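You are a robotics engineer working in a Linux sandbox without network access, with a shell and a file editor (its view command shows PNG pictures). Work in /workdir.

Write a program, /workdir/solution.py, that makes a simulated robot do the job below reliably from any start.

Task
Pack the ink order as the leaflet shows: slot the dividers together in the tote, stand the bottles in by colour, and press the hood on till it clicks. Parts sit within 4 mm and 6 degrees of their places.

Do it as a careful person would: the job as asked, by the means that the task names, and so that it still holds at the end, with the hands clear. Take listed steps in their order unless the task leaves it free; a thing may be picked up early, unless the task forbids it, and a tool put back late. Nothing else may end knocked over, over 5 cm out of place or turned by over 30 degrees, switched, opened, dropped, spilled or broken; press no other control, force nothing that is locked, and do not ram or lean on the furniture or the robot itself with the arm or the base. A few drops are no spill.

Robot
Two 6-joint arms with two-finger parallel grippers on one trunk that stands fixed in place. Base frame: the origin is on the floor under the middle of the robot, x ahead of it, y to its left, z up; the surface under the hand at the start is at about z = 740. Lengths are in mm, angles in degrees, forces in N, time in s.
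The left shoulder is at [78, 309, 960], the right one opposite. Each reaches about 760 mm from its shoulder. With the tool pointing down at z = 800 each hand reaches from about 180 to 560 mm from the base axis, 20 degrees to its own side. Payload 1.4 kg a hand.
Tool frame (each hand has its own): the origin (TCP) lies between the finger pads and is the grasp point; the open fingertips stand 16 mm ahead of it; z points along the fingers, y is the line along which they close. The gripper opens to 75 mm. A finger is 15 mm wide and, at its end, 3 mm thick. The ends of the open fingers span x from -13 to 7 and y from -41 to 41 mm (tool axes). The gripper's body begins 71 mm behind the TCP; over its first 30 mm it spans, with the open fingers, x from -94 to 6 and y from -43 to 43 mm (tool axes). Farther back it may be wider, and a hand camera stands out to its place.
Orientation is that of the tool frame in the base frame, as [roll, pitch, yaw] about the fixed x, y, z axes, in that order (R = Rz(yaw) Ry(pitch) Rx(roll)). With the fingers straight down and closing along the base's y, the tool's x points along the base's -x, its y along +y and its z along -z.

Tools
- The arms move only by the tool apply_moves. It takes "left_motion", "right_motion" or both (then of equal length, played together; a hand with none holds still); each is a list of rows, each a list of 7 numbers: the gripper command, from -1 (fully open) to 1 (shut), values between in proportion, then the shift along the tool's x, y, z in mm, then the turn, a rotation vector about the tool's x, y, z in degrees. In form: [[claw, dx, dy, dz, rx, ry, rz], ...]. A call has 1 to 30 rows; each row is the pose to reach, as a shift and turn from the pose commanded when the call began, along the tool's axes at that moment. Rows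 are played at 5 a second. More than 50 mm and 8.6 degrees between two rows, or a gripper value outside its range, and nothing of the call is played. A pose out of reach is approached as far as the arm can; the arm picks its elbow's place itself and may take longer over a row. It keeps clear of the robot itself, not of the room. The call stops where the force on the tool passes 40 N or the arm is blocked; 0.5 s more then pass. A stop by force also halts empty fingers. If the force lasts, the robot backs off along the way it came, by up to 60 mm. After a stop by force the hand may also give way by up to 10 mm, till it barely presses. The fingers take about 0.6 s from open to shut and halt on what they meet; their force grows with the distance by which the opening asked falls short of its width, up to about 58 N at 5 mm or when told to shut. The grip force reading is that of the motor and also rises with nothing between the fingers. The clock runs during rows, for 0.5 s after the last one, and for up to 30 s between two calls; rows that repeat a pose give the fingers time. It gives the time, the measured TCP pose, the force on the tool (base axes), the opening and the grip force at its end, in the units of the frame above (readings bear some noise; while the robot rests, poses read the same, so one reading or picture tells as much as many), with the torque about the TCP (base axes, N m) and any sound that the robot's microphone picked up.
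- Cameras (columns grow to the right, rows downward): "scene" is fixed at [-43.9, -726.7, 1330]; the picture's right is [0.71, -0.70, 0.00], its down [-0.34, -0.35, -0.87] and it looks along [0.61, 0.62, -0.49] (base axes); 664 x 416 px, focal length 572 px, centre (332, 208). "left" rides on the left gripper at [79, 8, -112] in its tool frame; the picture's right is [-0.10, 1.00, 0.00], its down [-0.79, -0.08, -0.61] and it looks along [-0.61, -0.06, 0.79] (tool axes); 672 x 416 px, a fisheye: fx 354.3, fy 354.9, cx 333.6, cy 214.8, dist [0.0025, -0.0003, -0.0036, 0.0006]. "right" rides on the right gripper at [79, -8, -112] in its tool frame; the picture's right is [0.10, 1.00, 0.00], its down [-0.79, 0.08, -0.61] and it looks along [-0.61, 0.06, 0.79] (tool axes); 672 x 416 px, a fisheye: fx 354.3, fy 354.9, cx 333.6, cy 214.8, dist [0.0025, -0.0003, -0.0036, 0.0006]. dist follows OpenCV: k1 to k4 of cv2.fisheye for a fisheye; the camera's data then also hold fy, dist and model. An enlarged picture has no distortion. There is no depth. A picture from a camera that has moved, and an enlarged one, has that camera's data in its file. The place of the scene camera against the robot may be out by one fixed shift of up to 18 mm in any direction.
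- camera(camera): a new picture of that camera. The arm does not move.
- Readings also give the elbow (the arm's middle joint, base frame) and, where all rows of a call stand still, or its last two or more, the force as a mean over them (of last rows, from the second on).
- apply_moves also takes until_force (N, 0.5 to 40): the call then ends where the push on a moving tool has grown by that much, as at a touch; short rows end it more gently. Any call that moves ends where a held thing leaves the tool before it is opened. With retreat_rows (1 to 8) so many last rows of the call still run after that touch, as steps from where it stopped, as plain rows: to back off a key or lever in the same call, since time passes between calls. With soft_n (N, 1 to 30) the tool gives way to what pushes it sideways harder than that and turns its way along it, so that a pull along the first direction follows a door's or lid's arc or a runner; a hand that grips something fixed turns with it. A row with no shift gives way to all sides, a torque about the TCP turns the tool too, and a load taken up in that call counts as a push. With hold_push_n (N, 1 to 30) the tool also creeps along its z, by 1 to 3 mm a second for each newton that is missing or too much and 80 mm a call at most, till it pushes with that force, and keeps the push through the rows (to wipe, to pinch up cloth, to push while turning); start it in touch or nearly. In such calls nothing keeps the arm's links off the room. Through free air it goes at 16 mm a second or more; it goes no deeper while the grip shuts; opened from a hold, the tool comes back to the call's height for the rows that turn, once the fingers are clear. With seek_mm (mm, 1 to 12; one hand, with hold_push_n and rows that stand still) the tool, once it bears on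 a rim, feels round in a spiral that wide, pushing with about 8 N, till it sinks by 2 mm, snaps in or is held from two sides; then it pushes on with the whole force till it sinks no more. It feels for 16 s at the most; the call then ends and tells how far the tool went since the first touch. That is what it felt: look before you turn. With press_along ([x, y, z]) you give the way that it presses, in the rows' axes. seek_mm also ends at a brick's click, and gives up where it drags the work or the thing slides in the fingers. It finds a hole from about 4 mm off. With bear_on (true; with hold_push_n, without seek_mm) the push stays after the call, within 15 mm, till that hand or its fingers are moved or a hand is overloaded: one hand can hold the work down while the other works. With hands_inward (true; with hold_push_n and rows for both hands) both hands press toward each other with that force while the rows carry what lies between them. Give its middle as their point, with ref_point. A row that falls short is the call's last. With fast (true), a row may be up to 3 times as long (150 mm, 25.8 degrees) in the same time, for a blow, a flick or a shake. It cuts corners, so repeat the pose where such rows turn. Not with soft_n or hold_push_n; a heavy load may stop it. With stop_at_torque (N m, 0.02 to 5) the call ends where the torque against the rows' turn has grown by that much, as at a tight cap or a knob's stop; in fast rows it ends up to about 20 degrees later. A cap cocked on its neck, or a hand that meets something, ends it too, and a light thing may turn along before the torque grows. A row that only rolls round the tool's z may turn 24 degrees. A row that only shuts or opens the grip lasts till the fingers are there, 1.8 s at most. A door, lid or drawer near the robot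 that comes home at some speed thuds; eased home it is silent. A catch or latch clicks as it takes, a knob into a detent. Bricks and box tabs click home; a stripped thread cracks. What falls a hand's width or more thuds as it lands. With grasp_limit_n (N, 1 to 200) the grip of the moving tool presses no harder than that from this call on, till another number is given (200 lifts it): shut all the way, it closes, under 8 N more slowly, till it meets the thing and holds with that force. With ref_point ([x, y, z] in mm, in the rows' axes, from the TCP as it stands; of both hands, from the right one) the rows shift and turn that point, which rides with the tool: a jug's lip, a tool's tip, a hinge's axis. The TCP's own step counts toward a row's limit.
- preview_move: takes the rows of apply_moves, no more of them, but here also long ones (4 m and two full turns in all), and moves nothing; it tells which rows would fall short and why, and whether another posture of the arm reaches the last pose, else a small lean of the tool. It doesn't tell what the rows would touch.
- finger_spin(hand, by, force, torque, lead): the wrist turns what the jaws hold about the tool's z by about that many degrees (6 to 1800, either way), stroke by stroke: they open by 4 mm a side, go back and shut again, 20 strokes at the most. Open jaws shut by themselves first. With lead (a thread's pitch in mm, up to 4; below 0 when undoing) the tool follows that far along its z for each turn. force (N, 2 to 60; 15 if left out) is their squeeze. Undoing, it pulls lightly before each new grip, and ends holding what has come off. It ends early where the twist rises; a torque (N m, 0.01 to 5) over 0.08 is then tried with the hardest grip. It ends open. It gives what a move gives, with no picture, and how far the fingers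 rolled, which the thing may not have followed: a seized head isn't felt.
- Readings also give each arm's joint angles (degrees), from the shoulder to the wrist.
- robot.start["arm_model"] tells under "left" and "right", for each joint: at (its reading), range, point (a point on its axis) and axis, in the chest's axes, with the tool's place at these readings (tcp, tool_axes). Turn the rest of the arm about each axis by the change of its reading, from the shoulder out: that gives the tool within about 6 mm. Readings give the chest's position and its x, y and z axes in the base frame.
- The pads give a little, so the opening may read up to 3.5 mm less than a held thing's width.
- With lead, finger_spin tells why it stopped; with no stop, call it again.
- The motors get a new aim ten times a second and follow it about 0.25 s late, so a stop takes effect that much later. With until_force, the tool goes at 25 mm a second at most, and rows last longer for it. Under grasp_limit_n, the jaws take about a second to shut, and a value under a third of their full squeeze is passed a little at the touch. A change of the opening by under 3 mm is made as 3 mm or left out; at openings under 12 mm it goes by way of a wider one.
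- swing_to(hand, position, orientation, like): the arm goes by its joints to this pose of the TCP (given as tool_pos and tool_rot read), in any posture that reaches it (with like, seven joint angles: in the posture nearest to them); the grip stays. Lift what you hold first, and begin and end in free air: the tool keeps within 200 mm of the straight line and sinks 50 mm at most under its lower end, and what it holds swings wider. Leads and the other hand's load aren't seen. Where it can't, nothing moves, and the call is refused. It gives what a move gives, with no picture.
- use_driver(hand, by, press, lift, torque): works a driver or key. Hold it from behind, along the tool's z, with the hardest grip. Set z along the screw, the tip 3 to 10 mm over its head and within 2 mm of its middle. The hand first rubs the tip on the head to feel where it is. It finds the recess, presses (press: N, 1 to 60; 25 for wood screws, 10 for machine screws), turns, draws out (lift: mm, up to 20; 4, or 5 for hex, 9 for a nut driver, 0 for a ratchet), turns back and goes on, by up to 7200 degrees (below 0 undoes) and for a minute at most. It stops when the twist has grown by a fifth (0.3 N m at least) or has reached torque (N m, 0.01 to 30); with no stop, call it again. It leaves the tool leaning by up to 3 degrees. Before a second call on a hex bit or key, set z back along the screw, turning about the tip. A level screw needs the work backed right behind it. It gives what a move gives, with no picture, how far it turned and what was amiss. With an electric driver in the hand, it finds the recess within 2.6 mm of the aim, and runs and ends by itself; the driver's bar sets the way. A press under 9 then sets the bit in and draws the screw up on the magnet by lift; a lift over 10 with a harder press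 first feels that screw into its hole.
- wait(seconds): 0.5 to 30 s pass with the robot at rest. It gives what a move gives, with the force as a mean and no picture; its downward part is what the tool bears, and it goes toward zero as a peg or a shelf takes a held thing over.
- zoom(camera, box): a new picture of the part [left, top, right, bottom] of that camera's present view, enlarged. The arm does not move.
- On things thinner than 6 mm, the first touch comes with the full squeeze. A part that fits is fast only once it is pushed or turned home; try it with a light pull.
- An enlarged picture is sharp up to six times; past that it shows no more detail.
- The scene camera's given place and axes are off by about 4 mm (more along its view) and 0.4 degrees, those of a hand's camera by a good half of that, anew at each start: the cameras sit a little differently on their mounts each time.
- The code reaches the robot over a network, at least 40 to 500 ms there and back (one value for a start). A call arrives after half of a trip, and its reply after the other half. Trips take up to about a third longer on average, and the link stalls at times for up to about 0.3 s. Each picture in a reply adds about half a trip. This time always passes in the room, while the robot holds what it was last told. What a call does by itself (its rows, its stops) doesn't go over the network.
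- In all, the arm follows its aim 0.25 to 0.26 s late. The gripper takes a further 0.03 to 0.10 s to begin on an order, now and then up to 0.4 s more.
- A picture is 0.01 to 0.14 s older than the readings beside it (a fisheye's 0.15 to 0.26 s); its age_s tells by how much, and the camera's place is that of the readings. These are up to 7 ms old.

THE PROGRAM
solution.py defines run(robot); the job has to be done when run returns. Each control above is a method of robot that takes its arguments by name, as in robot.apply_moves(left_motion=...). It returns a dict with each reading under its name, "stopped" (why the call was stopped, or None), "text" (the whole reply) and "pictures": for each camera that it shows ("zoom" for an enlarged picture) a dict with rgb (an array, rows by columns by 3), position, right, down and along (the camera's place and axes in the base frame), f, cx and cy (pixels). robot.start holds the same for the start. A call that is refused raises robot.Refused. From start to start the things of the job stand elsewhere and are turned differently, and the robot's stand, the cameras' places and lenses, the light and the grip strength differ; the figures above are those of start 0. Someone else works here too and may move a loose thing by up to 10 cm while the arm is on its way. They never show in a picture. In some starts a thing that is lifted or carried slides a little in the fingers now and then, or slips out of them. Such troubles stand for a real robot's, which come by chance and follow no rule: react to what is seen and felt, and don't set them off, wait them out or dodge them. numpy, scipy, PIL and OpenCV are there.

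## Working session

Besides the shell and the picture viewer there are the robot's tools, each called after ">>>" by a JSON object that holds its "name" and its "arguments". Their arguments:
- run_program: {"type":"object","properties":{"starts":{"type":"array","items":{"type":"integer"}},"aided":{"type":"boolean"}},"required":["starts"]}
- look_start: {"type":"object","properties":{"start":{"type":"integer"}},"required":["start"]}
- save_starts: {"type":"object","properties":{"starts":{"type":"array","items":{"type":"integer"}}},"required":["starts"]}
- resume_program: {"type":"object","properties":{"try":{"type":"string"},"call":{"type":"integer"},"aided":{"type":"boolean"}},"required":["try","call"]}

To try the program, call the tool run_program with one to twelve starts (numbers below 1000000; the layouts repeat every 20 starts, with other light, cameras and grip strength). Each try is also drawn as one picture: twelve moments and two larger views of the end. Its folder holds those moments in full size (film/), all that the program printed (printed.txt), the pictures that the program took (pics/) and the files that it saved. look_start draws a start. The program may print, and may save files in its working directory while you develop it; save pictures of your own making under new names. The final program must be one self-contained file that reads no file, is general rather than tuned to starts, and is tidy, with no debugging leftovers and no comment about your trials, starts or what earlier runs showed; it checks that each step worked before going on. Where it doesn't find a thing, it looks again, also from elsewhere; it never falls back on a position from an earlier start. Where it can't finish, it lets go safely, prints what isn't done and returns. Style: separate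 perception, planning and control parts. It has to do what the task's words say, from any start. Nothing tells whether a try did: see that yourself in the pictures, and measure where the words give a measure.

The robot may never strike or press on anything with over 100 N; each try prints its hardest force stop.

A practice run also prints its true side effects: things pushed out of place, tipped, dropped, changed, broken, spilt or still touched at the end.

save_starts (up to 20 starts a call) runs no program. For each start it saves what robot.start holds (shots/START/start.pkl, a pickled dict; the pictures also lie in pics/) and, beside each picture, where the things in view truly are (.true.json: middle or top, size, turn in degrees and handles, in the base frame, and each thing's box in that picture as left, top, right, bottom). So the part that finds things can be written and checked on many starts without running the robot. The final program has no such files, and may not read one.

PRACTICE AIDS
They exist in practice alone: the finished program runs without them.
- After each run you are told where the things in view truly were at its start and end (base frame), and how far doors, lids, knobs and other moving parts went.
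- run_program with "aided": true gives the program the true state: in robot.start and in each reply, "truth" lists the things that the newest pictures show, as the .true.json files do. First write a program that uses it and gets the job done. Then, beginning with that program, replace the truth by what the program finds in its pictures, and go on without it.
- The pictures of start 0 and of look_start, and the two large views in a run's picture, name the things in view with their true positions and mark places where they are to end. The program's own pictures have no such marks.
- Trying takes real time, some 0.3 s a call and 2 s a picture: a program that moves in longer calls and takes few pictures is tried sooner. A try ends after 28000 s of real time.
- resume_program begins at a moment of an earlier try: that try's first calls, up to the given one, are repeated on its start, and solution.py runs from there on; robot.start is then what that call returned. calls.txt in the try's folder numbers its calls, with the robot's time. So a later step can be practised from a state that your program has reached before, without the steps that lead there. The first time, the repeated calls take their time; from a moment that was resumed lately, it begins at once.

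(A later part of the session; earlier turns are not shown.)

View /workdir/runs/023_start0/film.png

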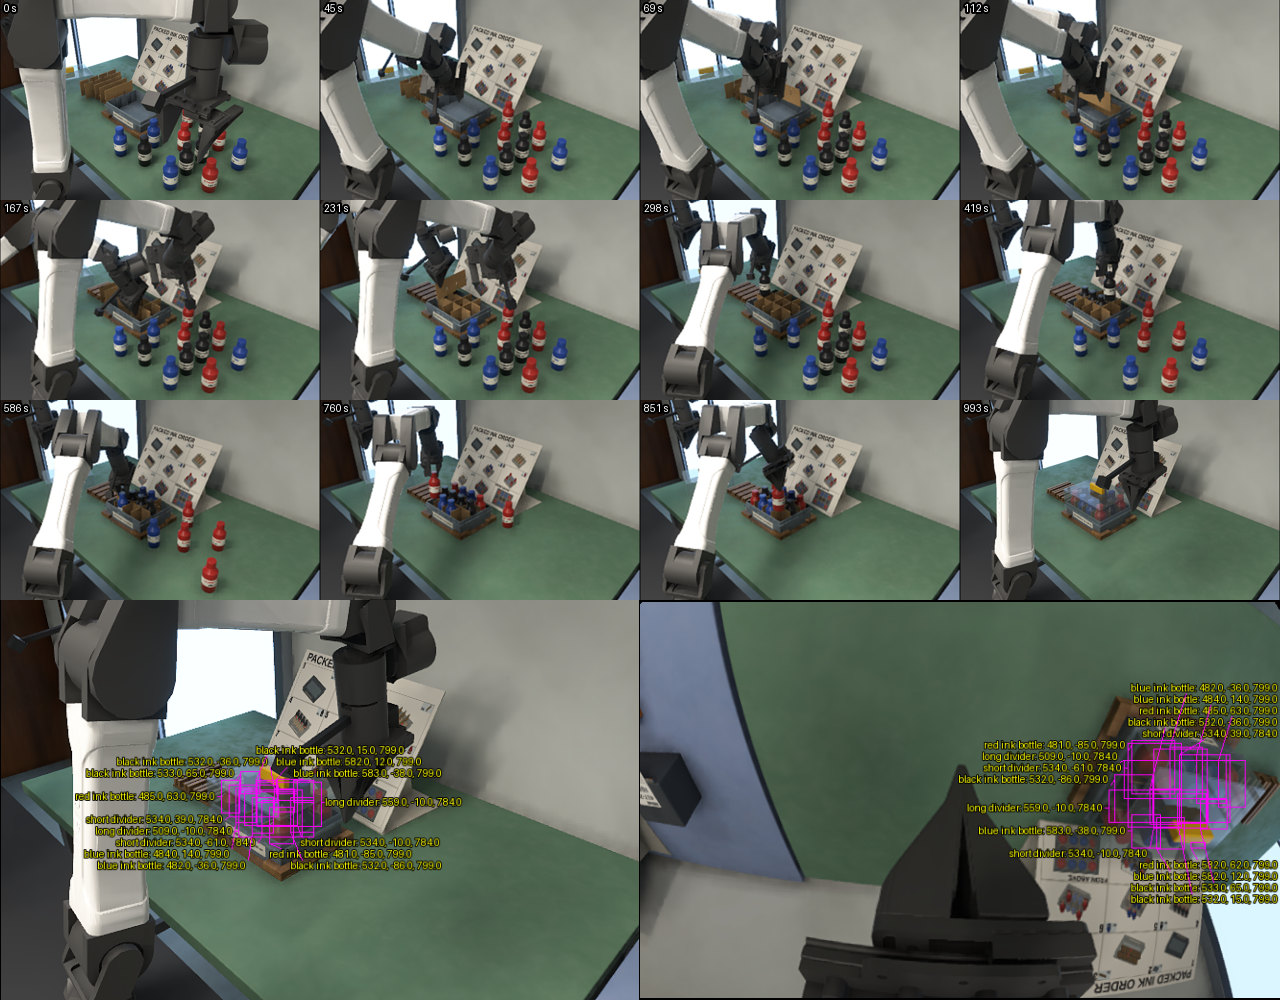

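```bash
cd /workdir; cat src/25_kinematics.py src/30_vision.py
```

```text
# =============================================================================
# The arms' kinematics.
# =============================================================================

class Linkage:
    """One arm: a swivel, three parallel joints, a sideways wrist joint and a roll."""

    def __init__(self, start, side):
        model = start["arm_model"][side]
        used = np.linalg.norm(model["axis"], axis=1) > 0.5
        self.at, self.limits = np.array(model["at"])[used], np.array(model["range"])[used]
        self.points = np.array(model["point"])[used] + start["chest position"]
        self.axes = unit(np.array(model["axis"])[used])
        self.tool = pose(np.add(model["tcp"], start["chest position"]), nearest_rotation(model["tool_axes"]))
        _, shoulder, elbow, pitch, swing, roll = self.points
        wrist = roll + self.axes[5] * ((swing - roll) @ self.axes[5])
        self.wrist = apply(inverse(self.tool), wrist)
        self.lengths = np.linalg.norm(np.diff([shoulder, elbow, pitch, wrist], axis=0), axis=1)
        angles = self._angles(self.tool)[0]
        self.signs = np.sign(wrap(self._angles(self.forward(self.at + 1)[0])[0] - angles))
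        self.zero = self.at - self.signs * angles

    def forward(self, joints):
        """The tool's pose, and each joint's point and axis."""
        frame, points, axes = np.eye(4), [], []
        for point, axis, change in zip(self.points, self.axes, joints - self.at):
            points.append(apply(frame, point))
            axes.append(frame[:3, :3] @ axis)
            rotation = turn(axis * change)
            frame = frame @ pose(point - rotation @ point, rotation)
        return frame @ self.tool, np.array(points), np.array(axes)

    def _angles(self, tools):
        upper, lower, hand = self.lengths
        x, z = tools[..., :3, 0], tools[..., :3, 2]
        wrist = tools[..., :3, :3] @ self.wrist + tools[..., :3, 3]
        out = unit((wrist - self.points[0]) * [1, 1, 0])
        left = np.cross(UP, out)
        link = unit(z - left * np.sum(z * left, -1, keepdims=True))
        span = wrist - hand * link - self.points[1, 2] * UP - self.points[0] * [1, 1, 0]
        ahead = np.sum(span * out, -1) - np.hypot(*(self.points[1] - self.points[0])[:2])
        far = np.hypot(ahead, span[..., 2])
        bend = np.arccos(np.clip((far ** 2 - upper ** 2 - lower ** 2) / (2 * upper * lower), -1, 1))
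        shoulder = np.arctan2(ahead, span[..., 2]) - np.arctan2(lower * np.sin(bend),
                                                                upper + lower * np.cos(bend))
        pitch = np.pi / 2 - np.arctan2(link[..., 2], np.sum(link * out, -1))
        across = np.cross(link, left)
        angles = [np.arctan2(out[..., 1], out[..., 0]), shoulder, bend, pitch - shoulder - bend,
                  np.arcsin(np.sum(z * left, -1)),
                  np.arctan2(np.sum(np.cross(x, across) * z, -1), -np.sum(x * across, -1))]
        return np.degrees(np.stack(angles, -1)), upper + lower - far

    def solve(self, tools):
        """The joint angles for tool poses, and the reach that is left, in mm."""
        angles, slack = self._angles(np.asarray(tools))
        return wrap(self.signs * angles + self.zero), slack

    def room(self, joints):
        """The degrees left to the nearest joint limit, or to a nearly straight elbow."""
        to_limit = np.minimum(joints - self.limits[:, 0], self.limits[:, 1] - joints).min(-1)
        return np.minimum(2 * (to_limit - 1.5), joints[..., 2] - self.zero[2] - 19)


# =============================================================================
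# Perception, part 1: pictures, colours, and fitting shapes to their edges.
# =============================================================================

# For each material the range of log(red / green) and log(blue / green).
HUES = {
    PLASTIC: ((-0.36, 0.04), (0.00, 0.36)),
    WOOD: ((0.02, 0.75), (-0.80, -0.15)),
    CARD: ((-0.05, 0.55), (-0.85, -0.15)),
    LABEL: ((-0.20, 0.20), (-0.22, 0.18)),
    BLACK: ((-0.28, 0.22), (-0.25, 0.28)),
    BLUE: ((-1.50, -0.15), (0.42, 1.60)),
    RED: ((0.70, 3.00), (-0.50, 0.60)),
    YELLOW: ((0.00, 0.45), (-3.00, -0.80)),
}
RIM_HUES = {**HUES, YELLOW: ((0.00, 0.45), (-3.00, -0.20))}     # gloss pales a face that is seen edge-on


def likeness(rgb, material, hues=HUES):
    """How well colours agree with a material, from 0 to 1."""
    if material not in hues:
        return np.ones(rgb.shape[:-1], np.float32)
    logs = np.log(rgb + np.float32(6))
    miss = 0
    for channel, (low, high) in zip((0, 2), hues[material]):
        hue = logs[..., channel] - logs[..., 1]
        miss = miss + (hue - np.clip(hue, low, high)) ** 2
    return np.exp(-miss / np.float32(2 * 0.06 ** 2))


class View:
    """A picture with its camera.  Points are given in the camera's frame."""

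    def __init__(self, picture):
        self.rgb = picture["rgb"].astype(np.float32)
        axes = nearest_rotation([picture[name] for name in ("right", "down", "along")])
        self.camera = pose(picture["position"], axes)
        self.focal = np.array([picture["f"], picture.get("fy", picture["f"])])
        self.centre = np.array([picture["cx"], picture["cy"]]) - 0.5
        self.fisheye = picture.get("model") == "fisheye"
        self.distortion = np.array(picture["dist"] if self.fisheye else np.zeros(4), float)
        self.size = np.array(self.rgb.shape[1::-1])
        self._likeness = {}

    def _bend(self, angle):
        return 1 + sum(k * angle ** (2 * i + 2) for i, k in enumerate(self.distortion))

    def project(self, points):
        points = np.asarray(points, float)
        if not self.fisheye:
            return points[..., :2] / np.maximum(points[..., 2:], 1e-3) * self.focal + self.centre
        angle = np.arctan2(np.linalg.norm(points[..., :2], axis=-1, keepdims=True), points[..., 2:])
        return unit(points[..., :2]) * angle * self._bend(angle) * self.focal + self.centre

    def rays(self, pixels):
        flat = (np.asarray(pixels, float) - self.centre) / self.focal
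        if not self.fisheye:
            return unit(np.concatenate([flat, np.ones_like(flat[..., :1])], -1))
        bent = np.linalg.norm(flat, axis=-1, keepdims=True)
        angle = bent / self._bend(bent)
        return np.concatenate([unit(flat) * np.sin(angle), np.cos(angle)], -1)

    def contains(self, pixels, border=0):
        return np.all((pixels >= border) & (pixels <= self.size - 1 - border), axis=-1)

    def sample(self, pixels):
        """Colours at an array of (rows, columns, 2) pixel places."""
        return cv2.remap(self.rgb, pixels.astype(np.float32), None, cv2.INTER_LINEAR,
                         borderMode=cv2.BORDER_REPLICATE)

    def likeness_at(self, pixels, material, blur):
        """The likeness to a material round (rows, columns, 2) pixel places."""
        if (material, blur) not in self._likeness:
            half = cv2.resize(self.rgb, None, fx=0.5, fy=0.5, interpolation=cv2.INTER_AREA)
            alike = likeness(half, material)
            if material == BLACK:
                alike *= np.clip(4 - 5 * half[..., 1] / np.median(half[..., 1]), 0, 1)
            self._likeness[material, blur] = cv2.GaussianBlur(alike, (0, 0), blur / 2)
        return cv2.remap(self._likeness[material, blur], (pixels / 2 - 0.25).astype(np.float32), None,
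                         cv2.INTER_LINEAR, borderValue=0.3)


def trace(placed, rays):
    """What rays from the camera meet among (body, pose in the camera's frame) pairs."""
    distance = np.full(len(rays), 1e5)
    material, owner = np.full(len(rays), OTHER), np.full(len(rays), -1)
    normal = np.zeros((len(rays), 3))
    for index, (body, frame) in enumerate(placed):
        found = body.hit(inverse(frame)[:3, 3], rays @ frame[:3, :3])
        nearer = found[0] < distance
        distance[nearer], material[nearer], owner[nearer] = found[0][nearer], found[1][nearer], index
        normal[nearer] = found[2][nearer] @ frame[:3, :3].T
    return distance, material, normal, owner


class EdgeSet:
    """The visible edge points of one body, and the picture's edges that may be theirs."""

    CANDIDATES = 6

    def __init__(self, view, placed, index, reach, spacing=4.0):
        self.view, self.index = view, index
        self._predict(placed, spacing)
        self._search(reach)

    def _predict(self, placed, spacing):
        view, (body, frame) = self.view, placed[self.index]
        points, directions = body.outline(inverse(frame)[:3, 3], spacing)
        seen = apply(frame, points)
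        pixels = view.project(seen)
        along = view.project(apply(frame, points + 0.5 * directions)) - pixels
        keep = view.contains(pixels, 5) & (seen[:, 2] > 5) & (np.linalg.norm(along, axis=1) > 0.15)
        keep[keep] = trace(placed, unit(seen[keep]))[0] > np.linalg.norm(seen[keep], axis=1) - 1.5
        points, seen, pixels = points[keep], seen[keep], pixels[keep]
        across = unit(along[keep]) @ np.array([[0.0, 1.0], [-1.0, 0.0]])
        rays = [view.rays(pixels + step * across) for step in (-3.0, -1.0, 1.0, 3.0)]
        depth, material, normal, owner = (
            part.reshape(4, len(points), *part.shape[1:]) for part in trace(placed, np.vstack(rays)))

        def step_between(i, j):
            gap = np.abs(np.sum((rays[j] * depth[j][:, None] - rays[i] * depth[i][:, None]) * normal[i], 1))
            return (gap > 4) & ((owner[i] >= 0) | (owner[j] >= 0)) | (material[i] != material[j])

        def crease_between(i, j):
            return np.linalg.norm(normal[i] - normal[j], axis=1) > 0.45

        crowded = step_between(0, 1) | step_between(2, 3)
        busy = crease_between(0, 1) | crease_between(2, 3)
        keep = ~crowded & (step_between(1, 2) | crease_between(1, 2) & ~busy)
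        keep &= (material != HAND).all(0) & (owner[1:3] == self.index).any(0)
        _, first = np.unique(np.round(points[keep] / 0.3), axis=0, return_index=True)
        keep = np.flatnonzero(keep)[first]
        self.points, self.pixels, self.across = points[keep], pixels[keep], across[keep]
        self.sides = material[1:3, keep]
        self.scale = view.focal[0] / np.linalg.norm(seen[keep], axis=1)

    def _search(self, reach):
        count = len(self.points)
        self.places, self.merits = np.zeros((2, count, self.CANDIDATES))
        if not count:
            return
        half = int(np.clip(reach * np.median(self.scale), 5, 70))
        steps = np.arange(-half - 2, half + 3.0)
        line = self.pixels[:, None] + steps[:, None] * self.across[:, None]
        along = self.across[:, None, ::-1] * [1, -1]
        profile = np.mean([self.view.sample(line + k * along) for k in (-2.4, -0.8, 0.8, 2.4)], 0)
        slope = np.linalg.norm(profile[:, 2:] - profile[:, :-2], axis=2)
        faint = (self.sides == GLASS).any(0) & (self.sides != YELLOW).all(0)
        if faint.any():
            slope[faint] = self._faint_slope(line[faint], along[faint])
        before, here, after = slope[:, :-2], slope[:, 1:-1], slope[:, 2:]
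        sides = profile[:, :-4], profile[:, 4:]
        contrast = np.maximum(here - 2.0, 0) / (8 + 0.1 * profile[:, 2:-2].mean(2))
        merit = contrast / (contrast + 0.6) * ((here >= before) & (here > after))
        merit *= self.view.contains(line[:, 2:-2], 2)
        for colours, materials in zip(sides, self.sides):
            for material in np.unique(materials):
                rows = materials == material
                merit[rows] *= 0.05 + 0.95 * likeness(colours[rows], material, RIM_HUES)
        peak = steps[2:-2] + np.clip(0.5 * (after - before) / (2 * here - before - after + 1e-6), -1, 1)
        best = np.argsort(-merit, axis=1)[:, :self.CANDIDATES]
        self.merits = np.take_along_axis(merit, best, 1)
        self.places = np.take_along_axis(peak, best, 1)

    def _faint_slope(self, line, along):
        """The edges of clear things show only as a step that keeps on along them."""
        profiles = np.array([self.view.sample(line + k * along) for k in np.linspace(-30, 30, 25)])
        steps = np.sort(profiles[:, :, 2:] - profiles[:, :, :-2], axis=0)[7:-7].mean(0)
        return np.minimum(3 * np.linalg.norm(steps, axis=2), 30 + 0.01 * np.linalg.norm(steps, axis=2))

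    def moved(self, frame):
        """How far each point has moved across its edge, in pixels, with the body at frame."""
        return np.sum((self.view.project(apply(frame, self.points)) - self.pixels) * self.across, 1)

    def pull(self, frame, blur):
        """For each point the way to its likeliest edge, and a weight."""
        sigma = np.maximum(blur * self.scale, 0.8)[:, None]
        gaps = self.places - self.moved(frame)[:, None]
        belief = self.merits * np.exp(-0.5 * (gaps / sigma) ** 2)
        total = belief.sum(1)
        return (belief * gaps).sum(1) / (total + 1e-9), total / (total + 0.15) / sigma[:, 0] ** 2

    def support(self, frame):
        """For each point the merit of the edge that it lies on."""
        gaps = self.places - self.moved(frame)[:, None]
        return (self.merits * np.exp(-0.5 * (gaps / 1.2) ** 2)).max(1, initial=0)


@dataclass
class Fit:
    frame: np.ndarray      # the body's pose in the camera's frame
    support: float         # the mean merit of the edges under its outline, 0 to 1
    points: int
    doubt: np.ndarray      # the covariance of its shift and turn

    @property
    def worth(self):
        return self.support * min(self.points, 60)


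def fit_body(view, body, expected, spread, others=(), reach=8.0, start=None, spacing=4.0):
    """Fit one body to the picture's edges, among other bodies that may hide it.

    spread is the doubt about the expected pose: standard deviations of the shift
    and turn along the body's axes, or their covariance.  reach is how far its
    outline may be from the picture's, in mm.
    """
    spread = np.asarray(spread, float)
    prior = np.linalg.inv(spread) if spread.ndim == 2 else np.diag(spread ** -2.0)
    frame, information = expected if start is None else start, prior
    while True:
        edges = EdgeSet(view, [(body, frame), *others], 0, reach, spacing)
        if len(edges.points) < 8:
            return Fit(frame, 0.0, len(edges.points), np.linalg.inv(prior))
        for blur in reach * np.array([0.5, 0.35, 0.25, 0.18, 0.12, 0.12]):
            gaps, weights = edges.pull(frame, blur)
            now = edges.moved(frame)
            slopes = np.array([edges.moved(nudge(frame, 0.01 * e)) - now for e in np.eye(6)]) / 0.01
            weights = weights * spacing / 12.0
            information = prior + (slopes * weights) @ slopes.T
            wish = slopes @ (weights * gaps) + prior @ offset(frame, expected)
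            frame = nudge(frame, np.linalg.solve(information, wish))
        if reach < 2.0:
            return Fit(frame, float(edges.support(frame).mean()), len(edges.points),
                       np.linalg.inv(information))
        reach /= 2.5


def colour_probes(view, body, frame, others, step):
    """Points on the body with their materials, and points beside it, where these must be absent."""
    corners = view.project(apply(frame, body.corners))
    pitch = step * view.focal[0] / np.linalg.norm(apply(frame, body.middle))
    low = np.maximum(corners.min(0) - 4 * pitch, 0)
    high = np.minimum(corners.max(0) + 4 * pitch, view.size)
    if np.any(high - low < 4 * pitch):
        return np.zeros((0, 3)), np.zeros(0, int), np.zeros(0)
    grid = np.stack(np.meshgrid(*(np.arange(a, b, pitch) for a, b in zip(low, high))), -1)
    rays = view.rays(grid.reshape(-1, 2))
    depth, material, _, owner = trace([(body, frame), *others], rays)
    inside = (owner == 0).reshape(grid.shape[:2])
    away, nearest = distance_transform_edt(~inside, return_indices=True)
    nearest = np.ravel_multi_index(nearest, inside.shape).ravel()
    keep = (away.ravel() < 3.1) & (owner <= 0) & inside.any()
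    keep &= np.isin(material[nearest], list(HUES))
    points = apply(inverse(frame), rays * depth[nearest, None])
    return points[keep], material[nearest][keep], np.where(owner == 0, 1.0, -0.7)[keep]


def search_body(view, body, expected, spread, others=(), step=9.0, seed=0):
    """A rough pose from the colours alone: rounds of random guesses, each about the last one's best."""
    random = np.random.default_rng(seed)
    spread = np.asarray(spread, float)
    cloud = spread if spread.ndim == 2 else np.diag(spread ** 2)
    prior, mean = np.linalg.inv(cloud), np.zeros(6)
    for blur in (12, 9, 7, 5, 4, 3, 3, 2, 2, 2):
        frame = nudge(expected, mean)
        points, materials, weights = colour_probes(view, body, frame, others, step)
        if len(points) < 10:
            break
        steps = random.multivariate_normal(mean, cloud, 240)
        turns = Rotation.from_rotvec(steps[:, 3:], degrees=True).as_matrix()
        pixels = view.project(apply(expected, points @ turns.transpose(0, 2, 1) + steps[:, None, :3]))
        score = -0.002 * np.sum(steps @ prior * steps, 1)
        for material in np.unique(materials):
            mine = materials == material
            share = weights[mine] / np.sqrt(mine.sum() * len(mine))
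            score += view.likeness_at(pixels[:, mine], material, blur) @ share
        best = steps[np.argsort(-score)[:24]]
        cloud = 0.3 * cloud + 0.7 * (best - mean).T @ (best - mean) / len(best)
        mean = best.mean(0)
    return nudge(expected, mean)


def find_body(view, body, expected, spread, others=(), enough=0.5, tries=4, marker=None):
    """Fit a body where it is expected, and failing that wherever its colours show it to be."""
    near = best = fit_body(view, body, expected, spread, others)
    for seed in range(tries):
        if best.support >= enough and best.points >= 30:
            break
        marker = marker or body
        start = search_body(view, marker, expected, spread, others, min(9, marker.radius / 10), seed)
        fit = fit_body(view, body, expected, spread, others, start=start)
        best = max(best, fit, key=lambda found: found.worth)
    return best if best.worth > 1.2 * near.worth else near
```

```bash
cd /workdir; cat src/40_scene.py; cat dev/trace.py
```

```text
# =============================================================================
# Perception, part 2: where the hands and the things truly are.
# =============================================================================

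class Failure(Exception):
    """A step that could not be done."""


class Calibration:
    """A Kalman filter over the errors of both arms' readings, with the tote as its landmark.

    An arm has an offset in each joint and one of the tool; the tote has x, y and yaw.
    """

    def __init__(self, linkages):
        self.linkages = linkages
        self.slices = {"left": slice(0, 12), "right": slice(12, 24)}
        self.state = np.r_[np.zeros(24), 540.0, -30.0, 0.0]
        self.doubt = np.diag(np.r_[np.tile([1, 3, 4, 4, 2, 3.5, 3, 3, 3, 0.5, 0.5, 0.5], 2), 45, 60, 6] ** 2)
        self.last = {side: linkage.at for side, linkage in linkages.items()}
        for side, y in (("left", 150), ("right", -150)):
            joints = linkages[side].solve(pose([480, y, 850], tool_rotation(0, 20)))[0]
            slopes = slopes_of(lambda change: self.tool(side, joints, change)[:3, 3], 27)
            self._update(slopes, np.zeros(3), np.eye(3) * 6.0 ** 2)

    def tool(self, side, joints, change=0):
        errors = (self.state + change)[self.slices[side]]
        return nudge(self.linkages[side].forward(joints + errors[:6])[0], errors[6:])

    def tote(self, change=0):
        x, y, yaw = (self.state + change)[24:]
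        return upright([x, y, TABLE], yaw)

    def joints(self, side, tools):
        """The readings at which the tool truly has these poses, and the room left to the limits."""
        linkage, errors = self.linkages[side], self.state[self.slices[side]]
        joints, slack = linkage.solve(np.asarray(tools) @ inverse(nudge(np.eye(4), errors[6:])))
        return joints - errors[:6], np.minimum(slack, linkage.room(joints - errors[:6]))

    def drift(self, side, joints):
        """The errors change a little with the posture, and the joints have some play."""
        moved = np.abs(joints - self.last[side])
        play = np.minimum(moved, [0.2, 0.1, 0.1, 0.1, 0.1, 0.1]) + 0.012 * moved + 0.02
        shift = 0.3 + 0.02 * np.linalg.norm(moved)
        index = np.arange(27)[self.slices[side]]
        self.doubt[index, index] += np.r_[play, [shift] * 3, [shift / 6] * 3] ** 2
        self.last[side] = joints

    def expect(self, side, joints, mount, place=np.eye(4), on_tote=True):
        """The pose in the camera's frame of a place on the tote or in the room, and its slopes by the state."""
        def seen(change=0):
            where = self.tote(change) @ place if on_tote else place
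            return inverse(self.tool(side, joints, change) @ mount) @ where

        self.drift(side, joints)
        expected = seen()
        return expected, slopes_of(lambda change: offset(expected, seen(change)), 27)

    def learn(self, side, joints, mount, fit):
        """Take in a fit of the tote."""
        noise = fit.doubt + np.diag([0.15, 0.15, 0.15, 0.05, 0.05, 0.05]) ** 2
        before, doubt = self.state.copy(), self.doubt.copy()
        for _ in range(3):
            self.doubt = doubt.copy()
            expected, slopes = self.expect(side, joints, mount)
            surprise = offset(expected, fit.frame) + slopes @ (self.state - before)
            self.state = before.copy()
            self._update(slopes, surprise, noise)

    def _update(self, slopes, surprise, noise):
        gain = self.doubt @ slopes.T @ np.linalg.inv(slopes @ self.doubt @ slopes.T + noise)
        self.state = self.state + gain @ surprise
        self.doubt = self.doubt - gain @ slopes @ self.doubt
        self.doubt = (self.doubt + self.doubt.T) / 2


@dataclass(eq=False)
class Thing:
    name: str
    body: Body                  # its shape in pictures
    hull: Body                  # its shape as an obstacle
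    place: np.ndarray           # its pose in its holder's frame
    holder: object = None       # a hand, the tote, the rack, or None for the table
    width: float = 0.0          # where it is gripped
    colour: int = OTHER

    @property
    def frame(self):
        return self.place if self.holder is None else self.holder.frame @ self.place

    @property
    def middle(self):
        return apply(self.frame, self.body.middle)

    def move_to(self, frame, holder=None):
        self.holder = holder
        self.place = frame if holder is None else inverse(holder.frame) @ frame


def new_bottle(colour, place, holder=None):
    return Thing(f"{COLOUR_NAMES[colour]} bottle", BOTTLES[colour], BOTTLE_HULL, place, holder, 2 * CAP_RADIUS, colour)


def is_lying(frame):
    return frame[2, 2] < 0.7


class Tote:
    name, body, hull, holder, colour = "tote", TOTE, TOTE_HULL, None, OTHER

    def __init__(self, calibration):
        self.calibration = calibration

    @property
    def frame(self):
        return self.calibration.tote()


class Scene:
    """What is known of the things, and how pictures bring it up to date."""

    def __init__(self, calibration, hands):
        self.calibration, self.hands = calibration, hands
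        self.tote = Tote(calibration)
        self.things = [self.tote]
        self.rack = Thing("rack", RACK, RACK_HULL, np.eye(4))
        self.hood = Thing("hood", HOOD, HOOD, np.eye(4), width=2 * HANDLE_SIZE[1])
        self.dividers = [Thing("long divider" if length == LONG else "short divider", DIVIDERS[length],
                               DIVIDERS[length], place, self.rack, 3.0)
                         for length, place in zip(RACK_LENGTHS, RACK_PLACES)]

    def add(self, *things):
        self.things += [thing for thing in things if thing not in self.things]

    def forget(self, *things):
        self.things = [thing for thing in self.things if thing not in things]

    def bottles(self, colours=BOTTLES):
        return [thing for thing in self.things if thing.colour in colours]

    def bottle_in(self, cell):
        return next((bottle for bottle in self.bottles() if bottle.holder is self.tote
                     and np.linalg.norm(bottle.place[:2, 3] - cell[:2]) < PITCH / 2), None)

    def is_packed(self, bottle):
        """Whether a bottle stands well inside the limits in a cell of its colour."""
        return bottle.holder is self.tote and bottle.place[2, 2] > np.cos(np.radians(4)) and any(
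            np.linalg.norm(bottle.place[:3, 3] - cell) < 3.7 for cell in CELLS[bottle.colour])

    def hiding(self, hand, *apart):
        """The bodies that may hide something from a hand's camera, in the camera's frame."""
        to_camera = inverse(hand.camera)
        placed = [(hand_body(other.opening, 3 if other is hand else 4), to_camera @ other.frame)
                  for other in self.hands.values()]
        return placed + [(thing.body, to_camera @ thing.frame) for thing in self.things if thing not in apart]

    @staticmethod
    def with_parts(thing, parts):
        return joined([(thing.body, np.eye(4))] + [(p.body, p.place) for p in parts]) if parts else thing.body

    def spread(self, hand, frame, own, on_tote):
        """The doubt about a thing's pose in a hand's picture: its own, and that about the hand."""
        place = inverse(self.tote.frame) @ frame if on_tote else frame
        slopes = self.calibration.expect(hand.side, hand.joints, hand.mount, place, on_tote)[1]
        return np.diag(np.square(own)) + slopes @ self.calibration.doubt @ slopes.T

    @staticmethod
    def fix_on_fingers(hand, view):
        """Correct the camera's place on a hand by where its picture shows the open fingers."""
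        stated, body = inverse(hand.stated_mount), fingertips_body()
        fits = [fit_body(view, body, stated, [2, 2, 1.2, 0.1, 0.1, 0.1], reach=4.0, spacing=2.0,
                         start=nudge(stated, [x, y, 0, 0, 0, 0]))
                for x, y in itertools.product((-2.5, 0, 2.5), (-3, 0, 3))]
        hand.mount = inverse(max(fits, key=lambda fit: fit.support).frame)

    def fix_on_tote(self, hand, view, least=0.36):
        """Correct a hand's readings by where its picture shows the tote.  Tells whether it does."""
        expected = inverse(hand.camera) @ self.tote.frame
        spread = self.spread(hand, self.tote.frame, [2, 2, 2, 0.6, 0.6, 0.6], True)
        parts = self.dividers if all(divider.holder is self.tote for divider in self.dividers) else []
        others, body = self.hiding(hand, self.tote, *parts), self.with_parts(self.tote, parts)
        fit = find_body(view, Body(body.solids + NEST.solids), expected, spread, others, max(least, 0.45))
        fit = fit_body(view, body, expected, spread, others + [(NEST, fit.frame)], 3.0, fit.frame)
        if fit.support < least or fit.points < 50:
            return False
        self.calibration.learn(hand.side, hand.joints, hand.mount, fit)
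        return True

    def measure(self, hand, view, thing, own, least=0.4, guesses=None, tries=4, body=None):
        """Update a thing's pose from a hand's picture; own is the doubt about each guess at it."""
        parts = [divider for divider in self.dividers if divider.holder is thing]
        body = body or self.with_parts(thing, parts)
        others, marker = self.hiding(hand, thing, *parts), HANDLE if thing is self.hood else None
        fit = max((find_body(view, body, inverse(hand.camera) @ guess,
                             self.spread(hand, guess, own, thing.holder is self.tote), others,
                             tries=tries, marker=marker) for guess in guesses or [thing.frame]),
                  key=lambda found: found.worth)
        if fit.support < least or fit.points < 20:
            return False
        thing.move_to(hand.camera @ fit.frame, thing.holder)
        return True

    def find_rack(self, hand, view):
        """The rack with the dividers that are in it, to the left of the tote."""
        beside = self.tote.frame @ pose([-10, 250, 0])
        for shift, own in (((0, 0), (35, 20)), ((-60, 40), (40, 40)), ((40, 60), (40, 40))):
            if self.measure(hand, view, self.rack, [*own, 1, 0.3, 0.3, 8], 0.48, [shifted(beside, [*shift, 0])]):
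                self.add(self.rack, *(divider for divider in self.dividers if divider.holder is self.rack))
                return True
        return False

    def find_hood(self, hand, view):
        """The hood on the table, by its yellow handle."""
        count, _, stats, middles = cv2.connectedComponentsWithStats(
            (likeness(view.rgb, YELLOW) > 0.5).astype(np.uint8))
        for blob in sorted(range(1, count), key=lambda index: -stats[index, cv2.CC_STAT_AREA])[:3]:
            spot = on_level(hand.camera, view.rays(middles[blob]), TABLE + HANDLE_CENTRE[2])
            if stats[blob, cv2.CC_STAT_AREA] < 150 or not 200 < spot[0] < 850:
                continue
            guesses = [upright([*spot[:2], TABLE], yaw) for yaw in range(-90, 90, 30)]
            if self.measure(hand, view, self.hood, [6, 6, 1, 0.3, 0.3, 10], 0.42, guesses, tries=2):
                self.add(self.hood)
                return True
        return False

    def find_bottles(self, hand, view, toppled=False):
        """Bring the bottles on the table up to date: add the new ones and forget those that are gone."""
        unseen = [bottle for bottle in self.bottles() if bottle.holder is None]
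        taken = [(thing.hull, thing.frame) for thing in self.things if thing not in unseen]
        for colour, guess in bottle_guesses(view, hand.camera, toppled):
            middle = apply(guess, BOTTLE_HULL.middle)
            core = apply(guess, [(0, 0, z) for z in (20, 45, 70)])
            if (any(body.clearance(apply(inverse(frame), core)).min() < 14 for body, frame in taken)
                    or self.in_view(hand, view, apply(guess, BOTTLE_TOP), *unseen)[1].mean() < 0.5):
                continue
            known = [old for old in unseen if np.linalg.norm(middle - old.middle) < 35]
            bottle = next((old for old in known if old.colour == colour), None) or new_bottle(colour, guess)
            own = [1, 8, 6, 8, 0.3, 0.1] if is_lying(guess) else [6, 6, 1, 0.3, 0.3, 0.1]
            if self.measure(hand, view, bottle, own, 0.42, [guess], tries=0):
                taken.append((bottle.hull, bottle.frame))
                unseen = [old for old in unseen if old not in known]
                self.forget(*known)
                self.add(bottle)
        self.forget(*[bottle for bottle in unseen if self.colour_share(hand, view, bottle) < 0.35])

    def find_packed(self, hand, view):
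        """Bring the bottles in the tote's cells up to date."""
        for cell in itertools.chain(*CELLS.values()):
            known = self.bottle_in(cell)
            missing = [colour for colour in BOTTLES if len(self.bottles([colour])) < len(CELLS[colour])]
            for bottle in [known] if known else [new_bottle(colour, pose(cell), self.tote) for colour in missing]:
                share = self.colour_share(hand, view, bottle)
                if share > 0.6 and self.measure(hand, view, bottle, [1.5, 1.5, 0.3, 0.3, 0.3, 0.1], 0.4, tries=0):
                    self.add(bottle)
                    break
                if share < 0.35:
                    self.forget(bottle)

    def in_view(self, hand, view, points, *apart):
        """The points' pixels, and which of the points the picture shows."""
        seen = apply(inverse(hand.camera), points)
        pixels = view.project(seen)
        free = trace(self.hiding(hand, *apart), unit(seen))[0] > np.linalg.norm(seen, axis=1)
        return pixels, free & view.contains(pixels, 5) & (seen[:, 2] > 0)

    def colour_share(self, hand, view, bottle):
        """How much of a bottle's top has its colour in a picture; not a number if that is hidden."""
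        pixels, shown = self.in_view(hand, view, apply(bottle.frame, BOTTLE_TOP), bottle)
        return view.likeness_at(pixels[None, shown], bottle.colour, 1.5).mean() if shown.mean() > 0.45 else np.nan


def bottle_guesses(view, camera, toppled):
    """The poses on the table where the colours are those of a bottle, as (colour, pose), best first."""
    grid = np.stack(np.meshgrid(np.arange(200, 800, 4), np.arange(-680, 400, 4), TABLE), -1)[:, :, 0]
    facing = np.arctan2(camera[1, 3] - grid[..., 1], camera[0, 3] - grid[..., 0])

    def ring(radius, height, angles):
        return [np.stack([radius * np.cos(a), radius * np.sin(a), height + 0 * a], -1)
                for a in facing + np.radians(angles)[:, None, None]]

    patterns = [(np.eye(4), [*BOTTLE_TOP, *ring(BOTTLE_RADIUS, 55, [-45, 0, 45])],
                 ring(BOTTLE_RADIUS, 44, [-45, 0, 45]) + ring(CAP_RADIUS + 4, BOTTLE_HEIGHT, [130, 180, 230]))]
    for heading in range(0, 360, 15) if toppled else ():
        frame = lying([0, 0, BOTTLE_RADIUS], heading)
        coloured = [(5, s * y, z) for y, z in ((12, 8), (14, 62), (8, 78), (7, 96)) for s in (-1, 1)]
        plain = [(20, 0, 37), (0, 0, 122), *[(0, s * y, z) for y, z in ((34, 60), (23, 98)) for s in (-1, 1)]]
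        patterns.append((frame, apply(frame, coloured), apply(frame, plain)))
    scores = {colour: [] for colour in BOTTLES}
    for _, *parts in patterns:
        parts = [[view.project(apply(inverse(camera), grid + point)) for point in part] for part in parts]
        for colour in BOTTLES:
            inside, beside = (np.mean([view.likeness_at(pixels, colour, 1.0) for pixels in part], 0) for part in parts)
            scores[colour].append(cv2.GaussianBlur(inside - 0.45 * beside, (0, 0), 0.7) * (inside > 0.6))
    found = []
    for colour, maps in scores.items():
        for kind in (slice(0, 1), slice(1, None))[:1 + toppled]:
            score, which = np.max(maps[kind], 0), np.argmax(maps[kind], 0)
            peaks = (score > 0) & (score == cv2.dilate(score, np.ones((7, 7))))
            found += [(merit, colour, shifted(patterns[kind][index][0], spot))
                      for merit, index, spot in zip(score[peaks], which[peaks], grid[peaks])]
    return [(colour, frame) for _, colour, frame in sorted(found, key=lambda item: -item[0])[:60 * (1 + toppled)]]


def on_level(camera, rays, height):
    """Where rays from a camera meet a level plane."""
    rays = rays @ camera[:3, :3].T
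    return camera[:3, 3] + rays * (height - camera[2, 3]) / np.minimum(rays[..., 2:], -1e-3)


# ---------------- development layer ----------------
import time as _time, traceback as _tb, pickle as _pk
np.set_printoptions(precision=1, suppress=True, linewidth=200)
_S = dict(view=None, n=0, pic=0, t=0, truth=None, calls=0)
_LOG = open("log.txt", "w")
def _p(*a):
    print(*a, file=_LOG, flush=True)
def _f(v, d=1):
    return "[" + " ".join(f"{x:.{d}f}" for x in np.ravel(v)) + "]"
def _pz(T):
    return _f(np.r_[T[:3, 3], turn_of(T)])
def _overlay(view, placed, tag):
    im = view.rgb[:, :, ::-1]
    if _S.get("oview") is not view:
        _S["oview"], _S["oim"] = view, np.clip(255 * (im / np.percentile(im, 98)) ** 0.8, 0, 255).astype(np.uint8).copy()
        cv2.putText(_S["oim"], str(_S["pic"]), (3, 18), 0, .6, (0, 255, 255), 1, cv2.LINE_AA)
    im = _S["oim"]
    e = EdgeSet(view, placed, 0, 1.5, 4.0); sup = e.support(placed[0][1])
    for p, q in zip(e.pixels, sup):
        cv2.circle(im, tuple(int(round(x)) for x in p * 8), 9, (0, 255, 0) if q > .25 else (0, 0, 255), -1, cv2.LINE_AA, 3)
    cv2.imwrite(f"o{_S['pic']:03d}.jpg", im, [cv2.IMWRITE_JPEG_QUALITY, 88])
def _wrap(owner, name):
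    def deco(fn):
        old = owner[name] if isinstance(owner, dict) else getattr(owner, name)
        new = lambda *a, **k: fn(old, *a, **k)
        if isinstance(owner, dict): owner[name] = new
        else: setattr(owner, name, new)
    return deco
_EV = []
_NAMES = {id(HOOD): "hood", id(HANDLE): "handle", **{id(b): "div" for b in DIVIDERS.values()}, **{id(b): "bottle" for b in BOTTLES.values()}}
@_wrap(globals(), "find_body")
def _(old, view, body, expected, spread, others=(), *a, **k):
    t = _time.process_time(); fit = old(view, body, expected, spread, others, *a, **k)
    _p(f"      fit {_NAMES.get(id(body), 'tote' if body.radius > 150 else 'rack')} s{fit.support:.2f} n{fit.points} d{_f(offset(expected, fit.frame))} {_time.process_time() - t:.1f}s")
    _overlay(view, [(body, fit.frame), *others], "")
    return fit
@_wrap(Hand, "look")
def _(old, self, *a, **k):
    view = old(self, *a, **k); _S["pic"] += 1; _S["calls"] += 1
    _EV.append(("look", self.side, _S["t"], self.joints))
    _p(f"    look {self.side} pic{_S['pic']} f{view.focal[0]:.0f}")
    return view
@_wrap(Hand, "_take")
def _(old, self, reply):
    old(self, reply); _S["t"] = reply.get("t", 0); _S["calls"] += reply is not _S.get('last'); _S['last'] = reply
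@_wrap(Hand, "_play")
def _(old, self, aims, **k):
    before = self.joints; stopped = old(self, aims, **k)
    _EV.append(("play", self.side, _S["t"], before, np.array(aims), self.joints, self.reply[self.side + "_joint angles"], self.force, stopped, self.load and self.load.name))
    snd = [l for l in self.reply["text"].split("\n") if any(w in l.lower() for w in ("sound", "heard", "reach", "click", "thud"))]
    _p(f"    play {self.side} c{_S['calls']} t{_S['t']:.0f} n{len(aims)} dq{_f(self.joints - before, 2)} lag{_f(aims[-1] - self.joints, 2)} b{self.joints[2] - self.linkage.zero[2]:.0f} z{self.frame[2, 3] - TABLE:.1f} F{_f(self.force, 0)} w{self.opening:.1f}", stopped or "", *snd)
    return stopped
@_wrap(Hand, "step")
def _(old, self, change, *a, **k):
    before = self.joints; r = old(self, change, *a, **k)
    _EV.append(("step", self.side, change, self.joints - before, a, k, self.joints[2] - self.linkage.zero[2], self.load and self.load.name))
    _p(f"   step want{_f(change, 2)} got{_f(self.joints - before, 2)}")
    return r
@_wrap(Job, "enter")
def _(old, self, hand, locate, gate):
    def show():
        t = self.tote.frame @ gate.goal @ pose(gate.key); rider = hand.load.place @ pose(gate.key)
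        e = offset(t, hand.tool_at(hand.lowered(hand.joints, rider, t[2, 3])) @ rider); e[2] = (hand.frame @ rider)[2, 3] - t[2, 3]
        _p(f"  gate{_f(gate.key, 0)} land{_f(e)}")
    def loc():
        r = locate(); show(); return r
    show(); r = old(self, hand, loc, gate); _p("  enter", r)
    return r
@_wrap(Job, "feel_through")
def _(old, self, hand, locate, gate):
    r = old(self, hand, locate, gate); _p("  feel", r, _f(offset(self.tote.frame @ gate.goal @ pose(gate.key), hand.load.frame @ pose(gate.key)))); return r
@_wrap(Job, "seated")
def _(old, self, frame, seat):
    r = old(self, frame, seat); _p("  seated", r, _f(offset(self.tote.frame @ seat, frame))); return r
@_wrap(Hand, "push")
def _(old, self, joints, force):
    r = old(self, joints, force); _p(f"  push {force} tip{_f(apply(inverse(self.calibration.tote()) @ self.frame, FINGERTIP))} F{_f(self.force)} dq{_f(self.joints - joints)}"); return r
@_wrap(Job, "watch")
def _(old, self, watcher, thing, *a, **k):
    r = old(self, watcher, thing, *a, **k)
    if thing is self.scene.hood: _p("  hood", _f(offset(self.tote.frame @ HOOD_SEAT, thing.frame)), "in hand", _pz(thing.place))
    return r
@_wrap(Job, "steer")
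def _(old, self, hand, locate, goal, *a, **k):
    r = old(self, hand, locate, goal, *a, **k)
    _p(f"  steer {r} left{_f(offset(hand.frame, goal()))}")
    return r
def _plan(r):
    return f"{r.thing.name} {r.hand.side} g{r.grip[0, 3]:.0f} lean{angle_between(r.grip[:3, 2], -UP):.0f} cost{r.cost:.0f} from{_f(r.source[:2, 3], 0)} to{_f(r.goal[:3, 3], 0)} tilt{angle_between(r.goal[:3, 2], UP):.0f}" if r.hand else "none"
@_wrap(globals(), "plan_divider")
def _(old, *a, **k):
    r = old(*a, **k); _p(" plan", _plan(r)); return r
@_wrap(globals(), "plan_bottle")
def _(old, *a, **k):
    r = old(*a, **k); _p(" plan", _plan(r)); return r
for _n in ("plan_raising", "plan_clearing", "plan_hood"):
    @_wrap(globals(), _n)
    def _(old, *a, **k):
        r = old(*a, **k); _p(" plan", old.__name__, _plan(r)); return r
@_wrap(Scene, "find_packed")
def _(old, self, *a, **k):
    r = old(self, *a, **k); _p("  packed", *[b.name[:3] + _f(b.place[:3, 3] - min(CELLS[b.colour], key=lambda c: np.linalg.norm(c - b.place[:3, 3]))) for b in self.bottles() if b.holder is self.tote]); return r
_print = print
def print(*a, **k):
    if "file" not in k: _p("!!", *a, f"call {_S['calls']} t {_S['t']:.0f}")
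    _print(*a, **k)
@_wrap(Scene, "find_bottles")
def _(old, self, *a, **k):
    r = old(self, *a, **k); _p("  bottles", *[b.name[:3] + "~" * int(is_lying(b.frame)) + _f(b.middle[:2], 0) for b in self.bottles() if b.holder is None], len(self.bottles())); return r
def _step(name):
    @_wrap(Job, name)
    def _(old, self, *a, **k):
        a0 = a; a = [x.thing if isinstance(x, Transfer) else x for x in a]
        _p(f"== {name}", *[getattr(x, "name", x) for x in a if isinstance(x, (int, str, Thing))], f"call {_S['calls']} t {_S['t']:.0f}")
        r = old(self, *a0, **k)
        for x in a:
            if isinstance(x, Thing): _p(f"== {name} done: {x.name} in tote frame", _pz(inverse(self.tote.frame) @ x.frame), "base", _f(x.frame[:3, 3]))
        return r
for _n in ("survey", "take_divider", "set_divider", "take_bottle", "set_bottle", "set_down", "bear_down", "press_hood", "inspect_cells", "survey_bottles", "let_go", "right_up", "take_hood", "set_hood"):
    _step(_n)
_run = run
def run(robot):
    try:
        _run(robot)
    except Exception:
        _p(_tb.format_exc()); print(_tb.format_exc()[-600:])
    _pk.dump(_EV, open("ev.pkl", "wb"))
    print("calls", _S["calls"], "t", _S["t"], "cpu", round(_time.process_time()))
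```

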